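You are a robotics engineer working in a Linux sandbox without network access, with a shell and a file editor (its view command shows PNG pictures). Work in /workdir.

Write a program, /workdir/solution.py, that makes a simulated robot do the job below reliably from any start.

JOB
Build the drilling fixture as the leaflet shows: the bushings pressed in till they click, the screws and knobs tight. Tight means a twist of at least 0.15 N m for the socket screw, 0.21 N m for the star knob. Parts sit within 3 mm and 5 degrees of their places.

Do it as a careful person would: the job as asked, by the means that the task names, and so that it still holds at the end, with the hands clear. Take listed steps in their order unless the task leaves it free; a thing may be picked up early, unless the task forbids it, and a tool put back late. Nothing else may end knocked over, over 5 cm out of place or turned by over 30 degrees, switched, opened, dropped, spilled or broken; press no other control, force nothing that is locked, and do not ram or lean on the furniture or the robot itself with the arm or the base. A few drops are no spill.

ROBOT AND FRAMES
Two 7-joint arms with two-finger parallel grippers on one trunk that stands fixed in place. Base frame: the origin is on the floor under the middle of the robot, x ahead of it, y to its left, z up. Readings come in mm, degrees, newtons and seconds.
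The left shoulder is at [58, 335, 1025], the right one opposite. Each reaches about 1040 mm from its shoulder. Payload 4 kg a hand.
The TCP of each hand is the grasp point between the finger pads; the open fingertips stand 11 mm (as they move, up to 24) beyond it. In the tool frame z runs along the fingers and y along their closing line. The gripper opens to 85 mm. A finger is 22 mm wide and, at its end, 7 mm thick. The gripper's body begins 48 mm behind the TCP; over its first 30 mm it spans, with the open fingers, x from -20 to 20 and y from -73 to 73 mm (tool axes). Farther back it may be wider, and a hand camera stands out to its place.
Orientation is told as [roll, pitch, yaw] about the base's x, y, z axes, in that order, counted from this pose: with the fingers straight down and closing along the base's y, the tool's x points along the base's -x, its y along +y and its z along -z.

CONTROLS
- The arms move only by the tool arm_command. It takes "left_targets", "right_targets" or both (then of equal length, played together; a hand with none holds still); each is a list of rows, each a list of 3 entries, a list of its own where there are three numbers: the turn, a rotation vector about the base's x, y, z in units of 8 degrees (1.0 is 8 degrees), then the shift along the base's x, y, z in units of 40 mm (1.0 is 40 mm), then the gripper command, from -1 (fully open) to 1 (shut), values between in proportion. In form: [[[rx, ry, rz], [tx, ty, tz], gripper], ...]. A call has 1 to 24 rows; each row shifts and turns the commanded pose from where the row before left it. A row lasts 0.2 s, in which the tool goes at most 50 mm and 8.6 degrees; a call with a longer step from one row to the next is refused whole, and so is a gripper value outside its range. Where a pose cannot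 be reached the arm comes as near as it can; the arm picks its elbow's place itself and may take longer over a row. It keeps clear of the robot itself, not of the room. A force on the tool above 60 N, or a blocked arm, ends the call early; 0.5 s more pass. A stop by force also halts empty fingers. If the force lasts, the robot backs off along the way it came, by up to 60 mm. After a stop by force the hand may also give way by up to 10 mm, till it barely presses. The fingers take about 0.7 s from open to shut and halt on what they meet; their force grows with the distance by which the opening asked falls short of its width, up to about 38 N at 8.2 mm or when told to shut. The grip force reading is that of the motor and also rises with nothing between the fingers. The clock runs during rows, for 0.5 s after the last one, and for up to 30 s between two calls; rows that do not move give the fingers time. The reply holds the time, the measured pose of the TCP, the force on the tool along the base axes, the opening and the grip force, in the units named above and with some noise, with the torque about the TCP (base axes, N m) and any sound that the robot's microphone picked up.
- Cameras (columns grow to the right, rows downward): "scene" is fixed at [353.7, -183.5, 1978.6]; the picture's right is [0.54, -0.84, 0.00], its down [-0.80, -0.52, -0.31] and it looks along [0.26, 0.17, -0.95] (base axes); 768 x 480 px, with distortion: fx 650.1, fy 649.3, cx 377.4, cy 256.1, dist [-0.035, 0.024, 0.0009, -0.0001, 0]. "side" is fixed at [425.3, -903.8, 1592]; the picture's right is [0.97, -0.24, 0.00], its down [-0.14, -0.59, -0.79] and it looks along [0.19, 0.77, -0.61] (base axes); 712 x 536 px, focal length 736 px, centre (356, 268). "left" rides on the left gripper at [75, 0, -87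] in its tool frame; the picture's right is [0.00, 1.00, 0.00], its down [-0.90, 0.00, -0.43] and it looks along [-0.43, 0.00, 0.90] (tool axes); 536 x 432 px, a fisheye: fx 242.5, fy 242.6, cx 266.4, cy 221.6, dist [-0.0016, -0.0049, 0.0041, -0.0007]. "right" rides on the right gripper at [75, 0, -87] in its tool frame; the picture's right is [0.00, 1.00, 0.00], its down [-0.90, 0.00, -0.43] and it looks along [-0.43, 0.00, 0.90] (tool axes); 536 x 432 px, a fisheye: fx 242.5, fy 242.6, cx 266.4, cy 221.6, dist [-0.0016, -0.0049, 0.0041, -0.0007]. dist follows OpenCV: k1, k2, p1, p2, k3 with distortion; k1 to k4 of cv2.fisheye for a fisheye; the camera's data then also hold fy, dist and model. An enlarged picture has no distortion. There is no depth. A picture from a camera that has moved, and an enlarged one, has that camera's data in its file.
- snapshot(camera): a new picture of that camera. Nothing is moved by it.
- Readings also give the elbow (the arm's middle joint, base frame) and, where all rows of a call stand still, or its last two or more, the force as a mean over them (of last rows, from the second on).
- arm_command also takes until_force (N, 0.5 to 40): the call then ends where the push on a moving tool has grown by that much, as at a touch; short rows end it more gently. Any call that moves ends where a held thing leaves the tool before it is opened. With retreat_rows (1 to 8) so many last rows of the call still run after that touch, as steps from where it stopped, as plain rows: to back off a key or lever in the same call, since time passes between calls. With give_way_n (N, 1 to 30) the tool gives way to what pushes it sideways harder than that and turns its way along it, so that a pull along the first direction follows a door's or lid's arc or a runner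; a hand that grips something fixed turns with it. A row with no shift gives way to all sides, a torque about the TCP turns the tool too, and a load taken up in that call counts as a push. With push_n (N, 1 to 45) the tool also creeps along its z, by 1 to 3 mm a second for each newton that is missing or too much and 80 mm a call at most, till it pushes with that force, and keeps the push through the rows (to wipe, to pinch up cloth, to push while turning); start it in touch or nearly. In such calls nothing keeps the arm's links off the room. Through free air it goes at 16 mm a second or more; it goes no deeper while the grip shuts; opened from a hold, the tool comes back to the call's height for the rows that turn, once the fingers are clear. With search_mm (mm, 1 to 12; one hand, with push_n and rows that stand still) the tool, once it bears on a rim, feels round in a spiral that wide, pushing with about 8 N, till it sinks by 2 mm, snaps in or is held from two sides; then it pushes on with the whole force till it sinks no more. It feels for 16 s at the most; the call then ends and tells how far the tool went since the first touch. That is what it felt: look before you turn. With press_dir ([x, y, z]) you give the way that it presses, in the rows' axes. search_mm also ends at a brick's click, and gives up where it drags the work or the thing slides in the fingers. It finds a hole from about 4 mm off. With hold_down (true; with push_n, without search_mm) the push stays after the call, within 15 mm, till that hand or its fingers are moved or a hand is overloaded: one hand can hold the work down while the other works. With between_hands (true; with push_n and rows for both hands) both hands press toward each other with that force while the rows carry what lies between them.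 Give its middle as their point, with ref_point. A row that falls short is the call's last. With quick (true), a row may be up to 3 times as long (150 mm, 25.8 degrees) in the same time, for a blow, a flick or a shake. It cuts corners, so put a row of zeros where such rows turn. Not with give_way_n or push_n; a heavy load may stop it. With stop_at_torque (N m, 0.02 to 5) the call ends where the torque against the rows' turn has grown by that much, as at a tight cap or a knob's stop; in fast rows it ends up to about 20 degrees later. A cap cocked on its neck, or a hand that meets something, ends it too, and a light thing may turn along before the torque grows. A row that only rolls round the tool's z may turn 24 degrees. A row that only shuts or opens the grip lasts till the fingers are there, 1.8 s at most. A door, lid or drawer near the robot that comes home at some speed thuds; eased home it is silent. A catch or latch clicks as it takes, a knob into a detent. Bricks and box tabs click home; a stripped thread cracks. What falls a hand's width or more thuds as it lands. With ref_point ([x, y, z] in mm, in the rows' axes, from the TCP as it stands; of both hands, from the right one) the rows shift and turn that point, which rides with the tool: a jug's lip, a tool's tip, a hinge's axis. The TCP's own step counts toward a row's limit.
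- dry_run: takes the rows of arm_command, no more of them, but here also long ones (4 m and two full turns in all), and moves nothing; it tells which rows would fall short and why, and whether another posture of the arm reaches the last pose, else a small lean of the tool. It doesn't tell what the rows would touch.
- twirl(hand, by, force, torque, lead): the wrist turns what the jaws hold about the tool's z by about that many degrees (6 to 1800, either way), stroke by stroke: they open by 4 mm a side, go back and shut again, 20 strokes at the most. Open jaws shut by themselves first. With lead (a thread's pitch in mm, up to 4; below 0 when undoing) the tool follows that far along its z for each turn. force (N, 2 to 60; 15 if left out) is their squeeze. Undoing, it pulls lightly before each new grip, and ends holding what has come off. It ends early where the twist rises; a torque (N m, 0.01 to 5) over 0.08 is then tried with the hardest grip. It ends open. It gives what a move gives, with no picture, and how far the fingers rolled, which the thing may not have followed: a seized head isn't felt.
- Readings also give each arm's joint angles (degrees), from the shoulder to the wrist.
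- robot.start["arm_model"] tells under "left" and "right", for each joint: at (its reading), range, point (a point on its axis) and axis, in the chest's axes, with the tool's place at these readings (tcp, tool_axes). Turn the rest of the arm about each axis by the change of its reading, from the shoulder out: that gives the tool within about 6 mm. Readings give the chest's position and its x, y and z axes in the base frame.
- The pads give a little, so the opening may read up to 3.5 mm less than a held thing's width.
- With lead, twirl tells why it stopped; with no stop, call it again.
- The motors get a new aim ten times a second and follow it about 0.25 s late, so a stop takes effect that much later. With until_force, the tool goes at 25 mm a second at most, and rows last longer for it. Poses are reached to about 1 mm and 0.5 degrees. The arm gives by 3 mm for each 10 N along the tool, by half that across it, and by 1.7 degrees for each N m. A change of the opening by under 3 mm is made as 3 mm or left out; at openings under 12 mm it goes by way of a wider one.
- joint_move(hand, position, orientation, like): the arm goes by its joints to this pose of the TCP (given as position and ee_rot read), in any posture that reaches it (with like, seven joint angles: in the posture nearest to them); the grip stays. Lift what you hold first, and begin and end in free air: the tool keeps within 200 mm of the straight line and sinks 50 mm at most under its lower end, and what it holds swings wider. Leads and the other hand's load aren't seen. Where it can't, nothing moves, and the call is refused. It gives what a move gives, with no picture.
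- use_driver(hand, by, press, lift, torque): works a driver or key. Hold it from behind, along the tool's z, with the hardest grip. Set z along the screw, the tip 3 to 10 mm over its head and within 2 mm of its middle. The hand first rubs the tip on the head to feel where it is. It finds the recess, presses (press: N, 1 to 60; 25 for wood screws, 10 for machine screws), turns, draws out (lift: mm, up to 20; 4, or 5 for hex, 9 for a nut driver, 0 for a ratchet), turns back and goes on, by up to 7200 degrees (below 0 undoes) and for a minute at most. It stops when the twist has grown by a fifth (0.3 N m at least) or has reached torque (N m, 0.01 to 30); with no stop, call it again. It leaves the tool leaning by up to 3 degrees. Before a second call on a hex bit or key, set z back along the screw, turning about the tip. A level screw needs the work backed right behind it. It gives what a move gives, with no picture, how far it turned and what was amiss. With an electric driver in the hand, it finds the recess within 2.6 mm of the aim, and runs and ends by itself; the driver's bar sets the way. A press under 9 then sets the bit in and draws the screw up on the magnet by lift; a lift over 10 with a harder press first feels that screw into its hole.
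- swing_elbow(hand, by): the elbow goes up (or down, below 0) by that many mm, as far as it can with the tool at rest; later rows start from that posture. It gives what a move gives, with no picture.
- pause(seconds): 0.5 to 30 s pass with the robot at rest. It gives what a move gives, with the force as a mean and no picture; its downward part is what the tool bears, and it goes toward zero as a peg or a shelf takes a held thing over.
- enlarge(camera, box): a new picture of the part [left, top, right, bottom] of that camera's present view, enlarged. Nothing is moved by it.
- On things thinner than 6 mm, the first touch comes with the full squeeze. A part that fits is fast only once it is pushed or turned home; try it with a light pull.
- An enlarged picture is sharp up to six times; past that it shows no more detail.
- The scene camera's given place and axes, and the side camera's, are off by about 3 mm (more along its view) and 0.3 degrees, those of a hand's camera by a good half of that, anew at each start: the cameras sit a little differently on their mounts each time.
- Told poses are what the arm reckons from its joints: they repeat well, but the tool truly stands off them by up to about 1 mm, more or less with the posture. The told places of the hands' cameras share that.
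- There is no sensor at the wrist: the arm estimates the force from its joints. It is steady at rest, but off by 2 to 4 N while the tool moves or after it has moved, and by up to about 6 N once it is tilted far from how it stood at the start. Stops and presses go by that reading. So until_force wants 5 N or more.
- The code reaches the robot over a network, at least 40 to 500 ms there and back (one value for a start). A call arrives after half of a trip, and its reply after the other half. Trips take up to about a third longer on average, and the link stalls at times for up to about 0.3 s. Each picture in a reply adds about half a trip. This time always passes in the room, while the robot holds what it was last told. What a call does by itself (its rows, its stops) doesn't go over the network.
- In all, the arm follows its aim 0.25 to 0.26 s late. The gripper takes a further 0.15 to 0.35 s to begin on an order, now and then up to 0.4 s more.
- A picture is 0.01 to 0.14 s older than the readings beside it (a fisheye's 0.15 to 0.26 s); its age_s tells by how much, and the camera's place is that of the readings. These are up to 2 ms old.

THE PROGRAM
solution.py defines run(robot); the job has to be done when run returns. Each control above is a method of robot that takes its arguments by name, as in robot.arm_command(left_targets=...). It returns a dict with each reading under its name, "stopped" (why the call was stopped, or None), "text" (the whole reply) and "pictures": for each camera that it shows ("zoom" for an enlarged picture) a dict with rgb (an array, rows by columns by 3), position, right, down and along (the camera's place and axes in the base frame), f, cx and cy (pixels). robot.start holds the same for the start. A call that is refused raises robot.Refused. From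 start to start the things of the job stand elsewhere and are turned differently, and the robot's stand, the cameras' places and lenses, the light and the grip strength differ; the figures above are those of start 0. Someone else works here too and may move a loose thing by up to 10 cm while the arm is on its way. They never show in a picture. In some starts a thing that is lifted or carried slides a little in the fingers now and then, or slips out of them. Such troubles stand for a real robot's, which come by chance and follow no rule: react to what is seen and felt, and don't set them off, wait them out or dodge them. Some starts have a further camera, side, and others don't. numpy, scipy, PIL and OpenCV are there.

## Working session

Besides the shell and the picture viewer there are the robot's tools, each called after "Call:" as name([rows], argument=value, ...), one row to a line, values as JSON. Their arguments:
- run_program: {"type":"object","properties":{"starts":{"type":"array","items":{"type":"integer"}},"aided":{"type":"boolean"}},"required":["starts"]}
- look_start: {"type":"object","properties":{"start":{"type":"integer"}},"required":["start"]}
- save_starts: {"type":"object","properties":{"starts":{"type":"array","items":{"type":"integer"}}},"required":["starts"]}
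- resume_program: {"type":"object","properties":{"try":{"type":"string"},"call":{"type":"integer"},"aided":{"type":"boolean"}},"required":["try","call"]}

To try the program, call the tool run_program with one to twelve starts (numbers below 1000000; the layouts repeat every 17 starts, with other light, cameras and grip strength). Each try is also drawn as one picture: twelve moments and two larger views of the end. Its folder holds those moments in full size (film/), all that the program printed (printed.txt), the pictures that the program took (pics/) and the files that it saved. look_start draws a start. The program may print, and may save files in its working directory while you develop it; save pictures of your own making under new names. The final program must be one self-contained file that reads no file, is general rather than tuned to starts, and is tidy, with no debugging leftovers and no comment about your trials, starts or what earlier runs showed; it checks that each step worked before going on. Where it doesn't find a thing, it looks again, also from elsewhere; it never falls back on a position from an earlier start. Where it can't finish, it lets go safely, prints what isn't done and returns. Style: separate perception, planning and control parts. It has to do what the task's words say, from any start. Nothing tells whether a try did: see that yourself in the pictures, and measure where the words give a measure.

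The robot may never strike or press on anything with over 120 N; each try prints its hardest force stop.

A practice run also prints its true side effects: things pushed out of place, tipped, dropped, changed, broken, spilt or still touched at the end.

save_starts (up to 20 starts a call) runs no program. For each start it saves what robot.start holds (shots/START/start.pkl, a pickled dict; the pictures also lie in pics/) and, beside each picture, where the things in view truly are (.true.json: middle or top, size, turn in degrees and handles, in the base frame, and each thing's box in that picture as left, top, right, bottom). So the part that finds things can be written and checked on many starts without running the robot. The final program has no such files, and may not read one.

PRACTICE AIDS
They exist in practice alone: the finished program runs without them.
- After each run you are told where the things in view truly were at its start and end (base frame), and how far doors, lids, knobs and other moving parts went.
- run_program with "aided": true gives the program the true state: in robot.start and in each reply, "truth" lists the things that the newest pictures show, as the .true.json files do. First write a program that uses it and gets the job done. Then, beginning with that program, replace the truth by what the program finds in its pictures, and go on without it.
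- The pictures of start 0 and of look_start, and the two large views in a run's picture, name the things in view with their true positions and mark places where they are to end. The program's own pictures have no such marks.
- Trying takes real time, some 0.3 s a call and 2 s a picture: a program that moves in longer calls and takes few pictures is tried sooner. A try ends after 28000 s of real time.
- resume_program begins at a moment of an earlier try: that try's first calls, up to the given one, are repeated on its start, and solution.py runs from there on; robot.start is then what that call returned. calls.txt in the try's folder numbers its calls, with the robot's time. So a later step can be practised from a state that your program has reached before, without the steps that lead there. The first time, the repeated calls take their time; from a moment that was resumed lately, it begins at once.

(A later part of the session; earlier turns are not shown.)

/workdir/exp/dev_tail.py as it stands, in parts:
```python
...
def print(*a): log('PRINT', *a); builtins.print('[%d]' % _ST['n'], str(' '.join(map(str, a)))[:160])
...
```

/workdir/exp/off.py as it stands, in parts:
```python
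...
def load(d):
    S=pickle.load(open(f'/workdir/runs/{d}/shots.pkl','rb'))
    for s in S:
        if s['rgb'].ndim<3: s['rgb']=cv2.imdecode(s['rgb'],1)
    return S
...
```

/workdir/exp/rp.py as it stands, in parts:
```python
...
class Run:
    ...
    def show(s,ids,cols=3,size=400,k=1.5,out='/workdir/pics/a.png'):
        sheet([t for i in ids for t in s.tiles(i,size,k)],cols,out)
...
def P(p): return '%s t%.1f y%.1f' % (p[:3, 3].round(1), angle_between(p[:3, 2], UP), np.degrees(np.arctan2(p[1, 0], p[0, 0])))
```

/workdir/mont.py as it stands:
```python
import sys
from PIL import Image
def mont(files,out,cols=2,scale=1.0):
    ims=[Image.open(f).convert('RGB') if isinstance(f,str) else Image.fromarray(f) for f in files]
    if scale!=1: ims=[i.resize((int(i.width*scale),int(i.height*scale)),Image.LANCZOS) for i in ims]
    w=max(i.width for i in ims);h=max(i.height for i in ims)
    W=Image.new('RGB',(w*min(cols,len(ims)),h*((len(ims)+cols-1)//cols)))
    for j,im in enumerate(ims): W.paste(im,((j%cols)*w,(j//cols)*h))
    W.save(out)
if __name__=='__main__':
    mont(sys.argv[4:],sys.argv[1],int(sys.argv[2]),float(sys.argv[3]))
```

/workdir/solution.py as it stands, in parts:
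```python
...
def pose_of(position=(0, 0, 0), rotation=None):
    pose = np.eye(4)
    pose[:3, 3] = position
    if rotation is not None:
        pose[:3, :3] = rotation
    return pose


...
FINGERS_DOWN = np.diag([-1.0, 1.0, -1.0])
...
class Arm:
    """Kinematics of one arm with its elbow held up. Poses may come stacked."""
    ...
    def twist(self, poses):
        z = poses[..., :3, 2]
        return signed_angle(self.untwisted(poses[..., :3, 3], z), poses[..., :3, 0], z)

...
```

```bash
cd /workdir && W=200 ./L 018_start31 78 215 | cut -c1-190 | head -120
```

```text
[78] >> fetch bridge
[78] #134 plan_transfer bridge left c1.2 fit=1 exact=1 w32.0/41.0 pick [717.2 464.3 767.3] t179.9 y-27.3 put [704.1 49.8 816.2] t180.0 y90.0
[78] >> measure bridge left
[86] #137 find bridge [0.94 0.69 0.13] [716.8 463.5 744.3] t2.4 y-118.0
[86] #138 fit bridge [716.7 463.4 745. ] t4.1 y-118.3 d[-0.48 -0.36 3.84] a4.1
[86] #139 fit bridge [716.7 463.4 745. ] t4.1 y-118.3 d[0.16 0.28 0.68] a3.6
[86] #140 fit bridge [716.7 463.4 745.1] t4.2 y61.7 d[0.21 0.37 0.75] a3.7
[86] #141 fit bridge [716.7 463.4 745. ] t4.2 y-118.3 d[-1.47 -2.28 8.19] a14.5
[86] #142 fit bridge [716.7 463.4 745. ] t4.1 y-118.3 d[0.52 1.58 8.18] a21.6
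[86] #143 fit bridge [716.7 463.4 745. ] t4.2 y-118.3 d[-1.01 -1.54 5.02] a14.4
[86] #144 fit bridge [716.7 463.4 745. ] t4.1 y-118.3 d[1.02 2.28 5.01] a21.5
[86] #145 fit bridge [716.7 463.5 745.1] t4.1 y61.7 d[1.07 2.38 5.08] a21.6
[86] #146 fit bridge [716.7 463.4 745.1] t4.2 y61.7 d[-0.97 -1.45 5.09] a14.3
[86] #147 credit bridge 0.99
[86] #148 credit bridge 0.99
[86] #149 credit bridge 0.76
[86] #150 credit bridge 0.99
[86] #151 credit bridge 0.99
[86] #152 credit bridge 0.98
[86] #153 credit bridge 0.99
[86] #154 credit bridge 0.76
[86] #155 credit bridge 0.75
[86] #156 refit bridge 0.99 [716.7 463.4 745. ] t4.1 y-118.3 d[-0. -0. 0.01] a0.1
[86] #157 plan_transfer bridge left c1.3 fit=1 exact=1 w32.0/41.0 pick [716.8 465.3 771.1] t175.9 y-28.2 put [704.1 49.8 816.2] t180.0 y90.0
[89] >> confirm bridge left
[91] #159 fit bridge [716.4 463. 745. ] t4.1 y-118.8 d[-0.34 -0.48 0. ] a0.5
[91] #160 credit bridge 0.00
[91] PRINT Setback: the bridge is no longer where it was.
[91] >> let_go
[95] #162 refit base 0.93 [724.1 49.9 749.5] t0.0 y0.0 d[-0.02 0.02 0. ] a0.0
[95] STATE
[95] >> mount bridge
[95] >> review
[96] #163 refit base 0.93 [724.1 49.9 749.5] t0.0 y0.0 d[-0.02 0.02 0. ] a0.0
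[97] #164 fit fence [714.3 231.8 755.6] t0.5 y90.1 d[-0.11 0. -0. ] a0.4
[97] #165 credit fence 0.96
[98] #166 fit star knob [580.4 148.1 749.5] t1.3 y32.6 d[0.04 0.04 0. ] a0.5
[98] #167 credit star knob 1.00
[99] #168 fit star knob [518.4 70.3 756.5] t88.7 y-86.8 d[ 0.01 -0.01 0. ] a0.2
[99] #169 credit star knob 0.80
[100] #170 fit green bushing [ 656.3 -145.1 771.5] t0.3 y-2.2 d[ 0. -0.06 0. ] a0.2
[100] #171 credit green bushing 0.91
[101] #172 fit red bushing [ 704.3 -145.1 771.5] t0.4 y5.7 d[0.02 0.02 0. ] a0.2
[101] #173 credit red bushing 0.93
[102] #174 fit yellow bushing [ 609.2 -145. 771.5] t0.3 y-0.1 d[ 0.03 -0.01 0. ] a0.2
[102] #175 credit yellow bushing 0.92
[103] #176 fit stop pin [ 746.3 -145.2 771.5] t0.5 y3.2 d[-0. 0.04 0. ] a0.1
[103] #177 credit stop pin 0.91
[104] #178 fit socket screw [ 708.4 -105.8 756. ] t84.1 y-112.0 d[ 0.03 -0.04 0. ] a0.2
[104] #179 credit socket screw 0.81
[105] #180 fit socket screw [853.4 -48.9 756.2] t83.2 y155.6 d[ 0.01 -0. -0. ] a0.4
[105] #181 credit socket screw 0.66
[115] #185 find bridge [0.81 0.63 0.38] [764.6 495.7 740.4] t0.0 y-107.2
[115] #187 find bridge [0.97 0.76 0.63] [764.6 496. 739.9] t0.1 y-107.2
[115] #189 find bridge [0.95 0.74 0.59] [764.6 495.7 740.2] t0.0 y-107.3
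[115] #191 find bridge [0.98 0.76 0.64] [764.5 495.8 739.9] t0.1 y-107.2
[116] #192 find bridge [0.96 0.73 0.14] [764.6 496. 739.7] t0.1 y-107.2
[116] >> fetch bridge
[116] #193 plan_transfer bridge left c3.5 fit=1 exact=1 w32.0/41.0 pick [804.2 483.8 767.4] t170.1 y-17.2 put [704.1 91.2 817.9] t170.0 y90.0
[116] >> measure bridge left
[124] #196 find bridge [1. 0.76 0.15] [765. 497.5 739.8] t0.0 y-107.2
[124] #197 fit bridge [765. 497.4 739.8] t0.3 y-107.2 d[0.41 1.45 0.12] a0.3
[124] #198 fit bridge [765. 497.4 739.8] t0.3 y-107.2 d[ 0.03 -0.02 -0.03] a0.3
[124] #199 fit bridge [765.1 497.4 739.8] t0.3 y72.8 d[ 0.04 -0.01 -0.03] a0.3
[124] #200 fit bridge [765. 497.4 739.8] t0.4 y-107.2 d[-0.22 -0.62 4.46] a17.7
[124] #201 fit bridge [765.1 497.4 739.8] t0.3 y-107.2 d[1.07 3.52 4.46] a18.2
[124] #202 fit bridge [765. 497.4 739.8] t0.4 y-107.2 d[-0.62 -2.09 4.31] a17.7
[124] #203 fit bridge [765.1 497.4 739.8] t0.3 y-107.2 d[0.67 2.05 4.32] a18.2
[124] #204 fit bridge [765.1 497.4 739.8] t0.3 y72.8 d[0.68 2.06 4.32] a18.2
[124] #205 fit bridge [765. 497.4 739.8] t0.4 y72.8 d[-0.6 -2.08 4.31] a17.7
[124] #206 credit bridge 0.88
[124] #207 credit bridge 0.88
[124] #208 credit bridge 0.63
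[124] #209 credit bridge 0.88
[124] #210 credit bridge 0.88
[124] #211 credit bridge 0.88
[124] #212 credit bridge 0.88
[124] #213 credit bridge 0.63
[124] #214 credit bridge 0.62
[124] #215 refit bridge 0.88 [765. 497.4 739.8] t0.3 y-107.2 d[-0. -0.01 0. ] a0.1
[124] #216 plan_transfer bridge left c3.1 fit=1 exact=1 w32.0/41.0 pick [804.9 485.1 766.3] t170.0 y-17.2 put [704.1 91.5 815.9] t170.0 y90.0
[127] >> confirm bridge left
[129] #218 fit bridge [765.5 497.6 740.5] t0.0 y-107.3 d[0.5 0.21 0. ] a0.0
[129] #219 credit bridge 0.97
[135] >> insert left bridge
[139] PRINT INJECT bridge [742. 400. 801.]
[140] PRINT Setback: the bridge is not between the fingers.
[140] >> let_go
[144] #222 refit base 0.93 [724.1 49.9 749.5] t0.0 y0.0 d[-0.02 0.02 0. ] a0.0
[144] STATE
[144] >> mount bridge
[144] >> review
[145] #223 refit base 0.93 [724.1 49.9 749.5] t0.0 y0.0 d[-0.02 0.02 0. ] a0.0
[146] #224 fit fence [714.3 231.8 755.6] t0.5 y90.1 d[-0.11 0. -0. ] a0.4
[146] #225 credit fence 0.97
[147] #226 fit star knob [580.4 148.1 749.5] t1.3 y32.6 d[0.03 0.04 0. ] a0.4
[147] #227 credit star knob 0.99
[148] #228 fit star knob [518.4 70.3 756.5] t88.7 y-86.8 d[ 0.01 -0.01 -0. ] a0.2
[148] #229 credit star knob 0.80
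[149] #230 fit green bushing [ 656.3 -145.1 771.5] t0.3 y-2.2 d[-0.01 -0.08 0. ] a0.2
[149] #231 credit green bushing 0.91
[150] #232 fit red bushing [ 704.3 -145.2 771.5] t0.4 y5.7 d[ 0.01 0. -0. ] a0.2
[150] #233 credit red bushing 0.93
[151] #234 fit yellow bushing [ 609.2 -145. 771.5] t0.3 y-0.1 d[ 0.03 -0.01 0. ] a0.1
[151] #235 credit yellow bushing 0.92
[152] #236 fit stop pin [ 746.3 -145.2 771.5] t0.5 y3.1 d[-0.01 0.04 0. ] a0.1
[152] #237 credit stop pin 0.92
[153] #238 fit socket screw [ 708.4 -105.8 756. ] t84.2 y-112.0 d[ 0.03 -0.02 0. ] a0.2
[153] #239 credit socket screw 0.81
[154] #240 fit socket screw [853.5 -48.9 756.2] t83.1 y155.6 d[ 0.03 -0.01 -0. ] a0.5
[154] #241 credit socket screw 0.70
[164] #245 find bridge [0.43 0.41 0.26] [740.4 405.8 749.4] t0.0 y-87.2
[164] #247 find bridge [0.42 0.38 0.33] [739.4 405.7 749.4] t0.0 y-87.2
[164] #249 find bridge [0.43 0.37 0.3 ] [740. 405.8 749.3] t0.0 y-87.2
[164] #251 find bridge [0.45 0.38 0.34] [739.4 405.6 749.4] t0.0 y-87.1
[165] #252 find bridge [0.41 0.36 0.33] [740.3 403.6 749.8] t0.0 y92.7
[165] >> search bridge
[202] #268 find bridge [0.37 0.36 0.36] [739.9 400.1 749.5] t0.0 y92.1
[203] #269 find bridge [0.35 0.35 0.32] [739.9 400. 749.7] t0.0 y92.1
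```

```bash
cd /workdir && export OMP_NUM_THREADS=1 && cat exp/off.py && cat > /tmp/a.py <<'E'
exec(open('/workdir/exp/rp.py').read())
R=Run('018_start31')
R.show([251,252,269],3,500)
n,a,r=R[252]
print(a[1].truth)
E
python3 /tmp/a.py; python3 - <<'E'
import pickle,glob,numpy as np
exec(open('/workdir/solution.py').read())
for n in list(range(17))+list(range(100,120)):
    s=pickle.load(open(f'/workdir/shots/{n}/start.pkl','rb'))
    out=[]
    for h in('left','right'):
        arm=Arm(h,s['chest position'])
        p=pose_of(s[h+'_position'],Rotation.from_euler('xyz',s[h+'_ee_rot'],degrees=True).as_matrix()@FINGERS_DOWN)
        out.append(f"{np.round(s[h+'_position']).astype(int)} tw {arm.twist(p):.0f} q{np.round(s[h+'_joint angles']).astype(int)}")
    print(n,np.round(s['chest position']).astype(int),*out)
E
```

```text
import sys,pickle,glob,time; sys.path.insert(0,'/workdir')
for f in sorted(glob.glob('/workdir/src/[a-d]_*.py')): exec(compile(open(f).read(),f,'exec'))
from mont import mont
np.set_printoptions(precision=2,suppress=True,linewidth=200)
R0=np.diag([-1.,1,-1])
STARTS=(0,1,3,5,6,7,8,10,12,14,15,16)
def load(d):
    S=pickle.load(open(f'/workdir/runs/{d}/shots.pkl','rb'))
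    for s in S:
        if s['rgb'].ndim<3: s['rgb']=cv2.imdecode(s['rgb'],1)
    return S
def tool(s,h=None):
    h=h or s['cam'];st=s['state'];return pose_of(st[h+'_position'],Rotation.from_euler('xyz',st[h+'_ee_rot'],degrees=True).as_matrix()@R0)
def cam(s):
    return pose_of(s['position'],Rotation.from_matrix(np.stack([s['right'],s['down'],s['along']],1)).as_matrix())
def view(s,focus,C=None):
    if 'dist' in s:
        K=np.array([[s['f'],0,s['cx']-.5],[0,s['fy'],s['cy']-.5],[0,0,1]]);K2=K.copy();K2[1,1]=s['f'];s=dict(s,rgb=cv2.undistort(s['rgb'],K,s['dist'],None,K2))
    hands=[Thing(gripper(round(s['state'][h+'_finger_gap'])),tool(s,h)) for h in('left','right')]
    v=View(s,cam(s) if C is None else C,np.array(focus,float),hands);v.rgb=s['rgb'];return v
def draw(v,items,others=(),crop=None,size=300):
    k=2 if crop is None else 1
    im=(v.rgb if hasattr(v,'rgb') else (v.image*255).astype(np.uint8)).copy();o=np.zeros(2);k=1
    if crop is not None:
        c=v.project(np.array(crop[0],float));r=crop[1]*v.scale;k=size/2/r;o=c-r
        im=cv2.warpAffine(im,np.array([[k,0,-o[0]*k],[0,k,-o[1]*k]]),(size,size),flags=cv2.INTER_CUBIC)
    for kind,pose in items:
        for u in (Outline(kind,pose,v,others,250).pixels-o)*k: cv2.circle(im,(int(u[0]*16),int(u[1]*16)),10,(255,0,255),-1,cv2.LINE_AA,4)
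    return im
def label(im,t): cv2.putText(im,t,(3,14),0,.45,(0,255,255),1,cv2.LINE_AA);return im
TN={'bushing bridge':BRIDGE,'fixture fence':FENCE,'stop pin':PIN,'socket screw':SCREW,'star knob':KNOB,'red drill bushing':RED,'yellow drill bushing':YELLOW,'green drill bushing':GREEN}
def setup(st):
    S=load(f'009_start{st}');TR=S[0]['truth'];Y=[t for t in TR if 'red' in t['name']][0]['centre'][1]+195
    w=World();w.add(BENCH,pose_of([715,Y,740]));w.add(BOARD,pose_of([715,Y,749]));Bt=pose_of([725,Y,749]);w.add(BASE,Bt)
    t=[t for x in S for t in x['truth'] or [] if 'fixture leaflet' in t['name']][0]
    w.add(LEAFLET,pose_of([*t['centre'][:2],740],turn([0,0,t['yaw']+90]))@pose_of([-96.5,0,0]))
    sb=[s for s in S if s['tag']=='base'][0];vb=view(sb,Bt[:3,3])
    B=find(BASE,vb,World(w.things[:1]),Bt[:3,3],30)[0][1];B=fit(BASE,B,[vb],spread((5,5,15),.01,2),5)
    return S,TR,Y,w,Bt@inverse(B)@vb.camera
None
0 [   0    0 1025] [ 499  216 1000] tw 165 q[-25  39 -71  86  38  81 132] [ 294 -587 1096] tw 132 q[ -41    5    8   92   -1   83 -131]
1 [   0    0 1025] [ 528  130 1015] tw 157 q[  3  33 -36  73  19  80 142] [ 477 -407 1061] tw 170 q[  28   21   56   86  -17   82 -152]
2 [   0    0 1025] [ 511  187 1028] tw 162 q[ -5  28 -37  79  17  78 148] [ 458 -293 1099] tw -175 q[-43  29 -78  82  28  92 146]
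3 [   0    0 1025] [ 442  127 1094] tw 152 q[  7  19 -30  77   9  86 143] [ 499 -291 1034] tw -175 q[-34  32 -66  84  30  82 148]
4 [   0    0 1025] [ 462  583 1041] tw -148 q[ -10   25   36   79  -15   80 -135] [ 523 -422 1044] tw 169 q[  28   35   72   80  -33   88 -139]
5 [   0    0 1025] [ 435  148 1056] tw 154 q[ -4  20 -42  86  13  79 141] [ 481 -253 1000] tw -170 q[-32  35 -70  91  34  78 138]
6 [   0    0 1025] [ 508  275 1046] tw 173 q[-14  23 -32  81  12  79 162] [ 429 -165 1086] tw -156 q[ -9  18 -45  84  12  84 144]
7 [   0    0 1025] [ 489  238 1055] tw 168 q[-26  30 -64  82  27  84 143] [ 451  -90 1073] tw -148 q[ 18  22 -21  76   8  84 142]
8 [   0    0 1025] [ 440  135 1084] tw 153 q[  6  18 -29  80   9  84 145] [ 452 -302 1041] tw -176 q[-46  38 -88  92  38  87 137]
9 [   0    0 1025] [534  98 995] tw 154 q[ 10  36 -30  71  18  78 141] [ 445 -312 1065] tw -177 q[-49  35 -89  90  35  90 140]
10 [   0    0 1025] [ 529  123 1022] tw 156 q[  8  32 -29  71  15  80 145] [ 506 -371 1024] tw 175 q[  30   26   53   87  -21   78 -155]
11 [   0    0 1025] [ 450   98 1043] tw 149 q[ 14  22 -25  81  10  78 141] [ 461 -288 1034] tw -174 q[-43  38 -85  91  38  86 136]
12 [   0    0 1025] [ 445  117 1084] tw 151 q[ 14  19 -22  78   7  85 145] [ 450 -305 1068] tw -176 q[-47  34 -86  88  34  90 141]
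13 [   0    0 1025] [ 521  154 1030] tw 159 q[ -5  33 -45  74  23  82 141] [ 463 -285 1063] tw -174 q[-42  34 -82  86  34  88 140]
14 [   0    0 1025] [482 251 998] tw 169 q[-20  25 -46  91  19  71 152] [ 428 -629 1044] tw 141 q[ -24   24   23   78   -9   80 -133]
15 [   0    0 1025] [ 440  132 1076] tw 152 q[  6  19 -30  81   9  83 144] [ 489 -237  998] tw -168 q[-25  31 -59  89  28  75 142]
16 [   0    0 1025] [ 454   72 1058] tw 147 q[ 22  23 -17  76   7  82 141] [ 454 -299 1049] tw -175 q[-45  36 -87  90  36  88 138]
100 [   0    0 1025] [ 506  198 1005] tw 164 q[ -7  28 -36  84  16  74 149] [ 538 -348  997] tw 178 q[  31   32   55   84  -26   77 -154]
101 [   0    0 1025] [ 452   84 1087] tw 148 q[ 18  22 -22  73   8  86 141] [ 549 -407 1038] tw 171 q[  20   32   51   75  -24   84 -151]
102 [   0    0 1025] [ 525  136 1008] tw 157 q[  4  32 -33  75  17  78 144] [ 498 -217 1063] tw -166 q[-18  28 -53  78  22  85 146]
103 [   0    0 1025] [ 373   45 1030] tw 138 q[ 38  17  -6  89   2  74 136] [ 495 -422 1038] tw 168 q[  28   27   63   86  -24   82 -144]
104 [   0    0 1025] [ 448  102 1101] tw 149 q[ 13  21 -26  73   9  88 142] [ 495 -226 1020] tw -166 q[-25  34 -64  85  30  80 139]
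105 [   0    0 1025] [ 451   87 1100] tw 148 q[ 18  22 -22  71   8  89 142] [ 551 -349 1005] tw 178 q[  28   32   52   80  -26   79 -156]
106 [   0    0 1025] [ 534  103 1003] tw 154 q[ 10  35 -30  71  17  78 142] [ 451 -302 1064] tw -176 q[-46  35 -86  88  34  89 140]
107 [   0    0 1025] [ 409  208 1091] tw 161 q[-31  19 -68  88  17  85 142] [ 509 -190 1008] tw -163 q[-13  32 -50  82  24  77 142]
108 [   0    0 1025] [ 408  213 1084] tw 161 q[-37  27 -85  90  27  88 132] [ 487 -241 1046] tw -168 q[-28  31 -65  84  28  83 143]
109 [   0    0 1025] [ 449  307 1063] tw 177 q[-47  30 -80  89  30  86 146] [ 443 -609 1039] tw 144 q[ -30   23   10   79   -4   79 -140]
110 [   0    0 1025] [ 534   99 1005] tw 154 q[  8  36 -33  70  19  80 140] [ 484 -247 1026] tw -169 q[-30  33 -69  87  31  81 140]
111 [   0    0 1025] [ 440  135 1088] tw 153 q[ 11  17 -22  80   7  84 147] [ 457 -295 1047] tw -175 q[-44  37 -86  90  37  88 138]
112 [   0    0 1025] [ 373   48 1035] tw 138 q[ 38  16  -5  89   1  74 137] [ 443 -315 1063] tw -178 q[-50  36 -90  90  36  90 140]
113 [   0    0 1025] [ 456   62 1101] tw 146 q[ 14  26 -34  67  14  91 134] [ 439 -320 1078] tw -178 q[-52  34 -90  88  34  91 143]
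114 [   0    0 1025] [ 450   95 1054] tw 149 q[ 16  22 -22  79   8  80 142] [ 487 -396 1020] tw 171 q[  39   35   81   91  -35   84 -136]
115 [   0    0 1025] [527 132 995] tw 157 q[  5  33 -31  76  16  76 144] [ 411 -206 1097] tw -161 q[-32  21 -73  87  20  87 140]
116 [   0    0 1025] [ 464  284 1055] tw 173 q[134 -42  85  91  42  93 132] [ 443 -124 1075] tw -152 q[  6  20 -32  80  10  83 142]
117 [   0    0 1025] [ 522  152 1005] tw 159 q[  4  30 -28  78  14  76 148] [ 451 -303 1042] tw -176 q[-47  38 -88  92  38  87 137]
118 [   0    0 1024] [ 448  108 1076] tw 150 q[ 13  21 -26  78   9  84 142] [ 557 -400 1005] tw 172 q[  28   40   68   78  -37   85 -142]
119 [   0    0 1025] [ 522  151 1007] tw 159 q[  2  31 -32  77  16  77 146] [ 476 -262 1066] tw -171 q[-36  34 -79  83  34  89 139]
```

View /workdir/pics/a.png

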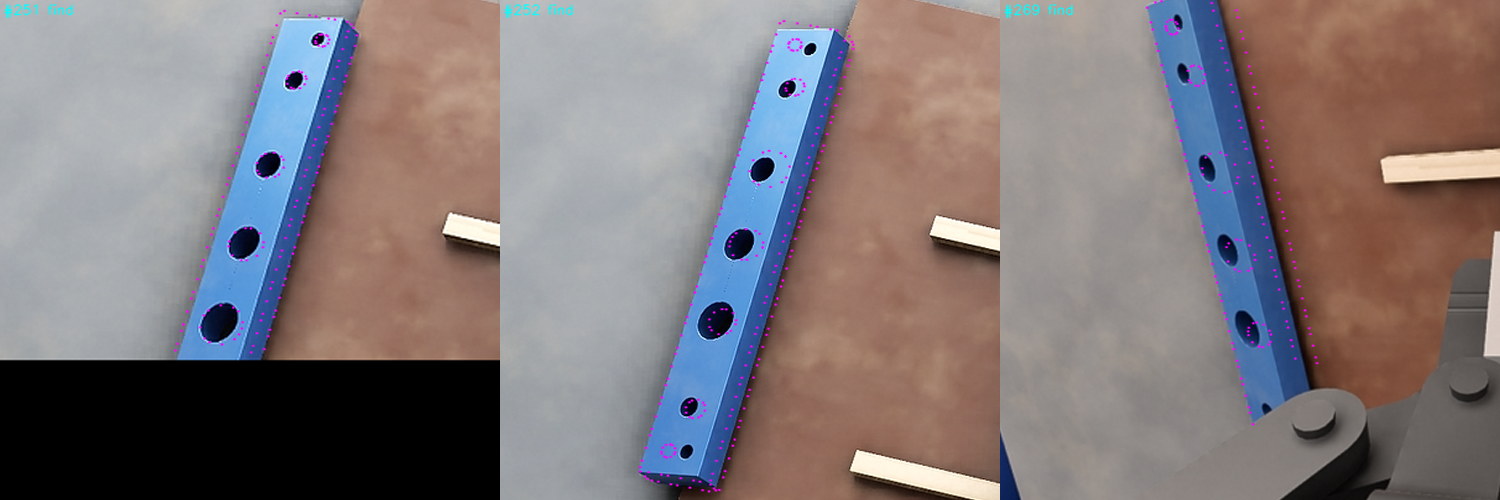

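```bash
cd /workdir && export OMP_NUM_THREADS=1 && grep -n "PRINT" runs/018_start36/log.txt | cut -c1-150; grep -E "find fence|refit fence" runs/018_start36/log.txt | tail -42 | cut -c1-150
```

```text
470:[368 755s] PRINT The left screw bears 0.23 N m.
545:[429 1035s] PRINT The right screw bears 0.29 N m.
699:[551 1182s] PRINT INJECT yellow bushing [ 610. -175.  848.]
701:[552 1183s] PRINT Setback: the yellow bushing is not between the fingers.
1000:[802 1513s] PRINT INJECT fence [715.  82. 834.]
1002:[803 1514s] PRINT Setback: the fence is not between the fingers.
1063:[843 1581s] PRINT Setback: the fence is not where it was seen.
1400:[1238 2096s] PRINT Setback: the fence does not keep still in the fingers.
1471:[1297 2197s] PRINT Setback: the fence is not where it was seen.
1552:[1381 2351s] PRINT Setback: the fence is not where it was seen.
1665:[1511 2582s] PRINT Setback: the fence is not where it was seen.
1776:[1685 2916s] PRINT Setback: no fence is to be seen.
1890:[1859 3249s] PRINT Setback: no fence is to be seen.
1892:[1859 3249s] PRINT Giving up: no fence is to be seen.
1972:[1924 3324s] PRINT Not done: fence, left knob, right knob, stop pin.
1973:[1924 3324s] PRINT real 3988 cpu 762 sim 3324 MB 434
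[1799 3134s]   #1222 find fence [0.62 0.3  0.28] [ 605.  -429.   749.9] t0.0 y30.1 (3.9s)
[1800 3134s]   #1223 find fence [0.55 0.5  0.21] [ 604.9 -429.3  749.5] t0.0 y30.2 (0.5s)
[1806 3150s]   #1226 find fence [0.47 0.47 0.44] [ 578.7 -100.6  767.8] t0.1 y-0.8 (4.6s)
[1807 3150s]   #1227 find fence [0.46 0.45 0.43] [ 578.7 -110.3  767.7] t0.1 y179.3 (0.5s)
[1808 3150s]   #1228 find fence [0.44 0.43 0.4 ] [ 578.7 -104.   767.9] t0.1 y179.3 (0.5s)
[1815 3170s]   #1231 find fence [0.35 0.29 0.25] [ 701.6 -284.1  771.6] t0.0 y92.9 (2.5s)
[1816 3170s]   #1232 find fence [0.41 0.35 0.29] [ 735.  -299.6  771.6] t0.0 y89.9 (0.6s)
[1824 3188s]   #1235 find fence [0.47 0.47 0.31] [702.8 -87.2 768. ] t0.1 y-0.3 (2.8s)
[1825 3188s]   #1236 find fence [0.43 0.42 0.42] [702.3 -82.6 767.5] t0.1 y179.5 (0.5s)
[1832 3204s]   #1239 find fence [0.5  0.46 0.46] [ 572.9 -380.3  749.5] t0.0 y30.3 (2.2s)
[1833 3204s]   #1240 find fence [0.49 0.43 0.25] [ 566.3 -369.1  749.4] t0.0 y30.3 (0.6s)
[1834 3204s]   #1241 find fence [0.45 0.44 0.44] [ 596.4 -420.7  749.5] t0.0 y30.2 (0.6s)
[1835 3204s]   #1242 find fence [0.52 0.45 0.37] [ 600.2 -427.2  749.4] t0.0 y30.2 (0.6s)
[1836 3204s]   #1243 find fence [0.41 0.4  0.12] [ 748.1 -438.   749.6] t0.1 y90.0 (0.6s)
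[1842 3219s]   #1246 find fence [0.4  0.27 0.19] [673.2 483.8 740.7] t0.0 y90.1 (2.4s)
[1849 3233s]   #1250 find fence [0.48 0.47 0.38] [ 760.3 -437.8  749.6] t0.1 y90.0 (1.4s)
[1850 3233s]   #1251 find fence [0.49 0.48 0.2 ] [ 731.  -437.8  749.6] t0.1 y89.9 (0.4s)
[1851 3233s]   #1252 find fence [0.49 0.48 0.4 ] [ 760.3 -437.7  749.6] t0.1 y90.0 (0.4s)
[1852 3233s]   #1253 find fence [0.49 0.43 0.41] [ 730.5 -438.1  749.6] t0.0 y90.0 (0.5s)
[1853 3233s]   #1254 find fence [0.36 0.32 0.15] [ 662.4 -438.   749.6] t0.0 y90.0 (0.5s)
[1876 3258s]   #1266 find fence [0.41 0.4  0.39] [ 701.8 -270.7  771.6] t0.0 y93.1 (3.7s)
[1876 3258s]   #1267 find fence [0.58 0.51 0.28] [ 717.5 -276.2  771.6] t0.1 y90.1 (3.1s)
[1876 3258s]   #1268 find fence [0.54 0.44 0.38] [ 702.1 -276.3  771.5] t0.1 y90.1 (3.4s)
[1876 3258s]   #1269 find fence [0.37 0.35 0.28] [658.  234.7 749.6] t0.0 y90.6 (2.4s)
[1876 3258s]   #1270 find fence [0.54 0.43 0.37] [ 717.6 -276.2  771.6] t0.1 y90.1 (2.6s)
[1876 3258s]   #1272 find fence [0.39 0.38 0.38] [ 481.4 -611.2  740.6] t0.0 y0.1 (1.5s)
[1876 3258s]   #1273 find fence [0.43 0.27 0.26] [664.2 235.1 749.6] t0.0 y90.1 (0.9s)
[1876 3258s]   #1275 find fence [0.46 0.37 0.35] [920.2 550.9 740.5] t0.1 y0.0 (1.5s)
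[1877 3258s]   #1276 find fence [0.52 0.42 0.18] [ 702.1 -276.3  771.5] t0.1 y90.1 (0.7s)
[1878 3258s]   #1277 find fence [0.52 0.28 0.16] [ 702.1 -276.3  771.5] t0.1 y90.1 (0.7s)
[1880 3258s]   #1279 find fence [0.39 0.29 0.23] [ 574.5 -372.3  749.6] t0.0 y30.3 (0.6s)
[1914 3324s]   #1289 find fence [0.39 0.37 0.28] [ 574.7 -372.5  749.6] t0.0 y30.3 (4.1s)
[1914 3324s]   #1290 find fence [0.58 0.49 0.26] [ 717.6 -276.2  771.6] t0.1 y90.1 (3.5s)
[1914 3324s]   #1291 find fence [0.54 0.44 0.38] [ 702.1 -276.3  771.5] t0.1 y90.1 (3.2s)
[1914 3324s]   #1292 find fence [0.38 0.33 0.31] [657.9 234.7 749.6] t0.0 y90.6 (2.7s)
[1914 3324s]   #1293 find fence [0.53 0.42 0.37] [ 717.6 -276.2  771.6] t0.1 y90.1 (2.4s)
[1914 3324s]   #1295 find fence [0.39 0.38 0.37] [ 606.8 -429.7  749.6] t0.0 y27.8 (1.4s)
[1914 3324s]   #1296 find fence [0.42 0.27 0.26] [664.2 235.1 749.6] t0.0 y90.1 (0.9s)
[1914 3324s]   #1298 find fence [0.46 0.38 0.35] [920.2 550.9 740.5] t0.1 y0.1 (1.5s)
[1915 3324s]   #1299 find fence [0.51 0.43 0.19] [ 702.1 -276.3  771.5] t0.1 y90.1 (0.6s)
[1916 3324s]   #1300 find fence [0.46 0.45 0.36] [ 661.8 -276.3  771.6] t0.1 y90.1 (0.6s)
[1918 3324s]   #1302 find fence [0.37 0.27 0.25] [ 605.  -430.5  749.7] t0.0 y28.7 (0.6s)
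```

```bash
cd /workdir && export OMP_NUM_THREADS=1; W=150 ./L 018_start36 803 1300 | grep -E "find fence \[0\.[6-9]|refit fence|plan_transfer|PRINT|>> (search|measure |insert|lay)" | head -50; ls runs/018_start36/film
```

```text
[803] PRINT Setback: the fence is not between the fingers.
[826] >> search fence
[831] #613 find fence [0.61 0.44 0.26] [711.1 79.1 756.9] t0.0 y66.1
[832] #615 plan_transfer fence left c2.0 fit=1 exact=1 w28.0/37.0 pick [723.3 73.7 786.2] t160.0 y-23.9 put [ 679.5 -115.6 797.9] t160.0 y-90.5
[834] >> measure fence left
[843] #638 refit fence 0.51 [712.5 79.5 758.7] t15.1 y65.7 d[ 0.46 -0.14 0.07] a0.0
[843] PRINT Setback: the fence is not where it was seen.
[866] >> search fence
[871] #664 find fence [0.6 0.46 0.23] [711. 79.4 756.9] t0.0 y66.2
[876] #667 find fence [0.61 0.54 0.38] [710.7 79.6 755.4] t0.0 y66.3
[877] #668 find fence [0.63 0.23 0.21] [710.7 79.9 755. ] t0.0 y66.3
[891] #676 find fence [0.63 0.5 0.36] [709.4 77. 756.4] t0.0 y66.4
[892] #677 find fence [0.6 0.22 0.17] [709.2 77.1 756.3] t0.0 y66.5
[1021] #754 find fence [0.69 0.31 0.27] [708.2 73. 754.8] t2.5 y64.2
[1022] #755 find fence [0.71 0.32 0.28] [707.8 73.4 755.3] t2.5 y64.1
[1022] #756 plan_transfer fence left c1.9 fit=1 exact=1 w28.0/37.0 pick [720.9 67. 784. ] t162.5 y-25.9 put [ 679.5 -115.6 797.9] t160.0 y-90.5
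[1024] >> measure fence left
[1033] #779 refit fence 0.58 [710.3 80.8 759.3] t15.7 y66.5 d[-1.91 0.91 0.07] a0.3
[1033] #780 plan_transfer fence right c1.6 fit=1 exact=1 w28.0/37.0 pick [707. 73.3 789.7] t164.3 y-23.5 put [ 679.6 -102.2 799.1] t180.0 y89.5
[1051] >> insert right fence
[1062] #789 refit fence 0.61 [ 682.7 -103.2 821.7] t2.0 y179.5 d[ 3.13 -0.61 -1.49] a1.9
[1077] #790 refit fence 0.52 [ 680.2 -106.9 809. ] t0.4 y179.1 d[ 0.32 -2.77 -0.27] a0.6
[1091] #791 refit fence 0.51 [681.3 -99.7 810.1] t3.1 y178.9 d[0.3 3.74 0.45] a3.4
[1097] #792 refit fence 0.54 [ 680.1 -103.5 810.3] t3.7 y178.6 d[-0.83 0.22 0.51] a3.5
[1112] #793 refit fence 0.48 [ 677.1 -107.8 813.9] t1.5 y-179.3 d[-3.28 -5.14 4.14] a1.9
[1126] #794 refit fence 0.60 [ 680.6 -100.6 810.9] t0.4 y179.0 d[-0.11 2.65 0.43] a0.6
[1141] #795 refit fence 0.62 [ 680.5 -103.3 810.8] t0.2 y179.4 d[-0.04 0.22 0.21] a0.2
[1148] #798 refit fence 0.56 [ 683.6 -120.8 805.3] t1.3 y179.2 d[ 1.84 -15.95 -6.7 ] a1.3
[1163] #799 refit fence 0.56 [ 680.1 -106.7 808.7] t0.3 y179.1 d[ 0.35 -2.22 0.1 ] a0.7
[1178] #800 refit fence 0.56 [ 679.9 -106.7 808.5] t2.1 y179.2 d[-0.39 -2.68 -0.41] a1.9
[1193] #801 refit fence 0.57 [ 679.3 -106.9 808.8] t3.5 y179.4 d[-0.82 -2.36 -0.85] a3.4
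[1208] #802 refit fence 0.55 [679.4 -97.3 809. ] t3.2 y179.6 d[-0.09 5.99 -0.49] a3.2
[1222] #803 refit fence 0.54 [ 679. -106.6 808.9] t4.5 y179.4 d[-0.97 -2.63 -1.06] a4.8
[1232] #804 refit fence 0.61 [ 679.4 -106.2 809.1] t3.3 y179.2 d[-0.59 -2.52 -0.63] a3.7
[1238] PRINT Setback: the fence does not keep still in the fingers.
[1241] >> lay_down right
[1271] >> search fence
[1287] #842 plan_transfer fence right c0.7 fit=1 exact=1 w28.0/37.0 pick [ 601.7 -433.2 780.1] t179.9 y-59.7 put [ 679.6 -102.2 799.1] t180.0 y-90.5
[1289] >> measure fence right
[1297] #865 refit fence 0.50 [ 600.9 -429.3 746.7] t1.0 y30.1 d[-2.05 -0.65 -3.27] a2.8
[1297] PRINT Setback: the fence is not where it was seen.
00_0s.png
01_57s.png
02_110s.png
03_262s.png
04_406s.png
05_717s.png
06_1074s.png
07_1321s.png
08_1631s.png
09_2230s.png
10_2759s.png
11_3354s.png
```

```bash
cd /workdir && export OMP_NUM_THREADS=1 && cat > /tmp/a.py <<'E'
exec(open('/workdir/exp/rp.py').read())
R=Run('018_start36')
ids=[i for i,r in enumerate(R.rec) if r[0]=='find' and 803<r[1]<827]
for i in ids:
    n,a,r=R[i]; print(i,R.rec[i][1],a[1].n,[ (round(s,2),P(p)) for s,p in r[:1]])
R.show([638,789,865],3,480)
E
python3 /tmp/a.py
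```

```text
597 822 813 [(0.48, '[712.2  79.1 756.6] t0.0 y66.4')]
598 822 814 [(0.58, '[ 717.5 -276.1  771.6] t0.1 y90.1')]
599 822 815 [(0.53, '[ 717.6 -276.2  771.6] t0.1 y90.1')]
600 822 816 [(0.41, '[712.2  79.1 756.6] t0.0 y66.4')]
601 822 817 [(0.54, '[ 717.6 -276.1  771.6] t0.1 y90.1')]
602 822 818 [(0.48, '[712.2  79.  756.6] t0.0 y66.4')]
603 822 819 [(0.39, '[ 484.8 -562.8  740.6] t0.0 y0.0')]
604 822 820 [(0.42, '[664.2 235.2 749.6] t0.0 y90.1')]
605 822 821 [(0.38, '[ 862.7 -319.   749.6] t0.0 y0.1')]
606 822 822 [(0.37, '[654.5 234.3 749.6] t0.0 y90.9')]
607 823 823 [(0.52, '[ 702.1 -276.2  771.5] t0.1 y90.1')]
608 824 824 [(0.47, '[ 661.7 -276.2  771.6] t0.1 y90.1')]
609 825 825 [(0.47, '[712.2  79.1 756.6] t0.1 y66.4')]
610 826 826 [(0.44, '[712.1  79.1 756.6] t0.0 y66.4')]
```

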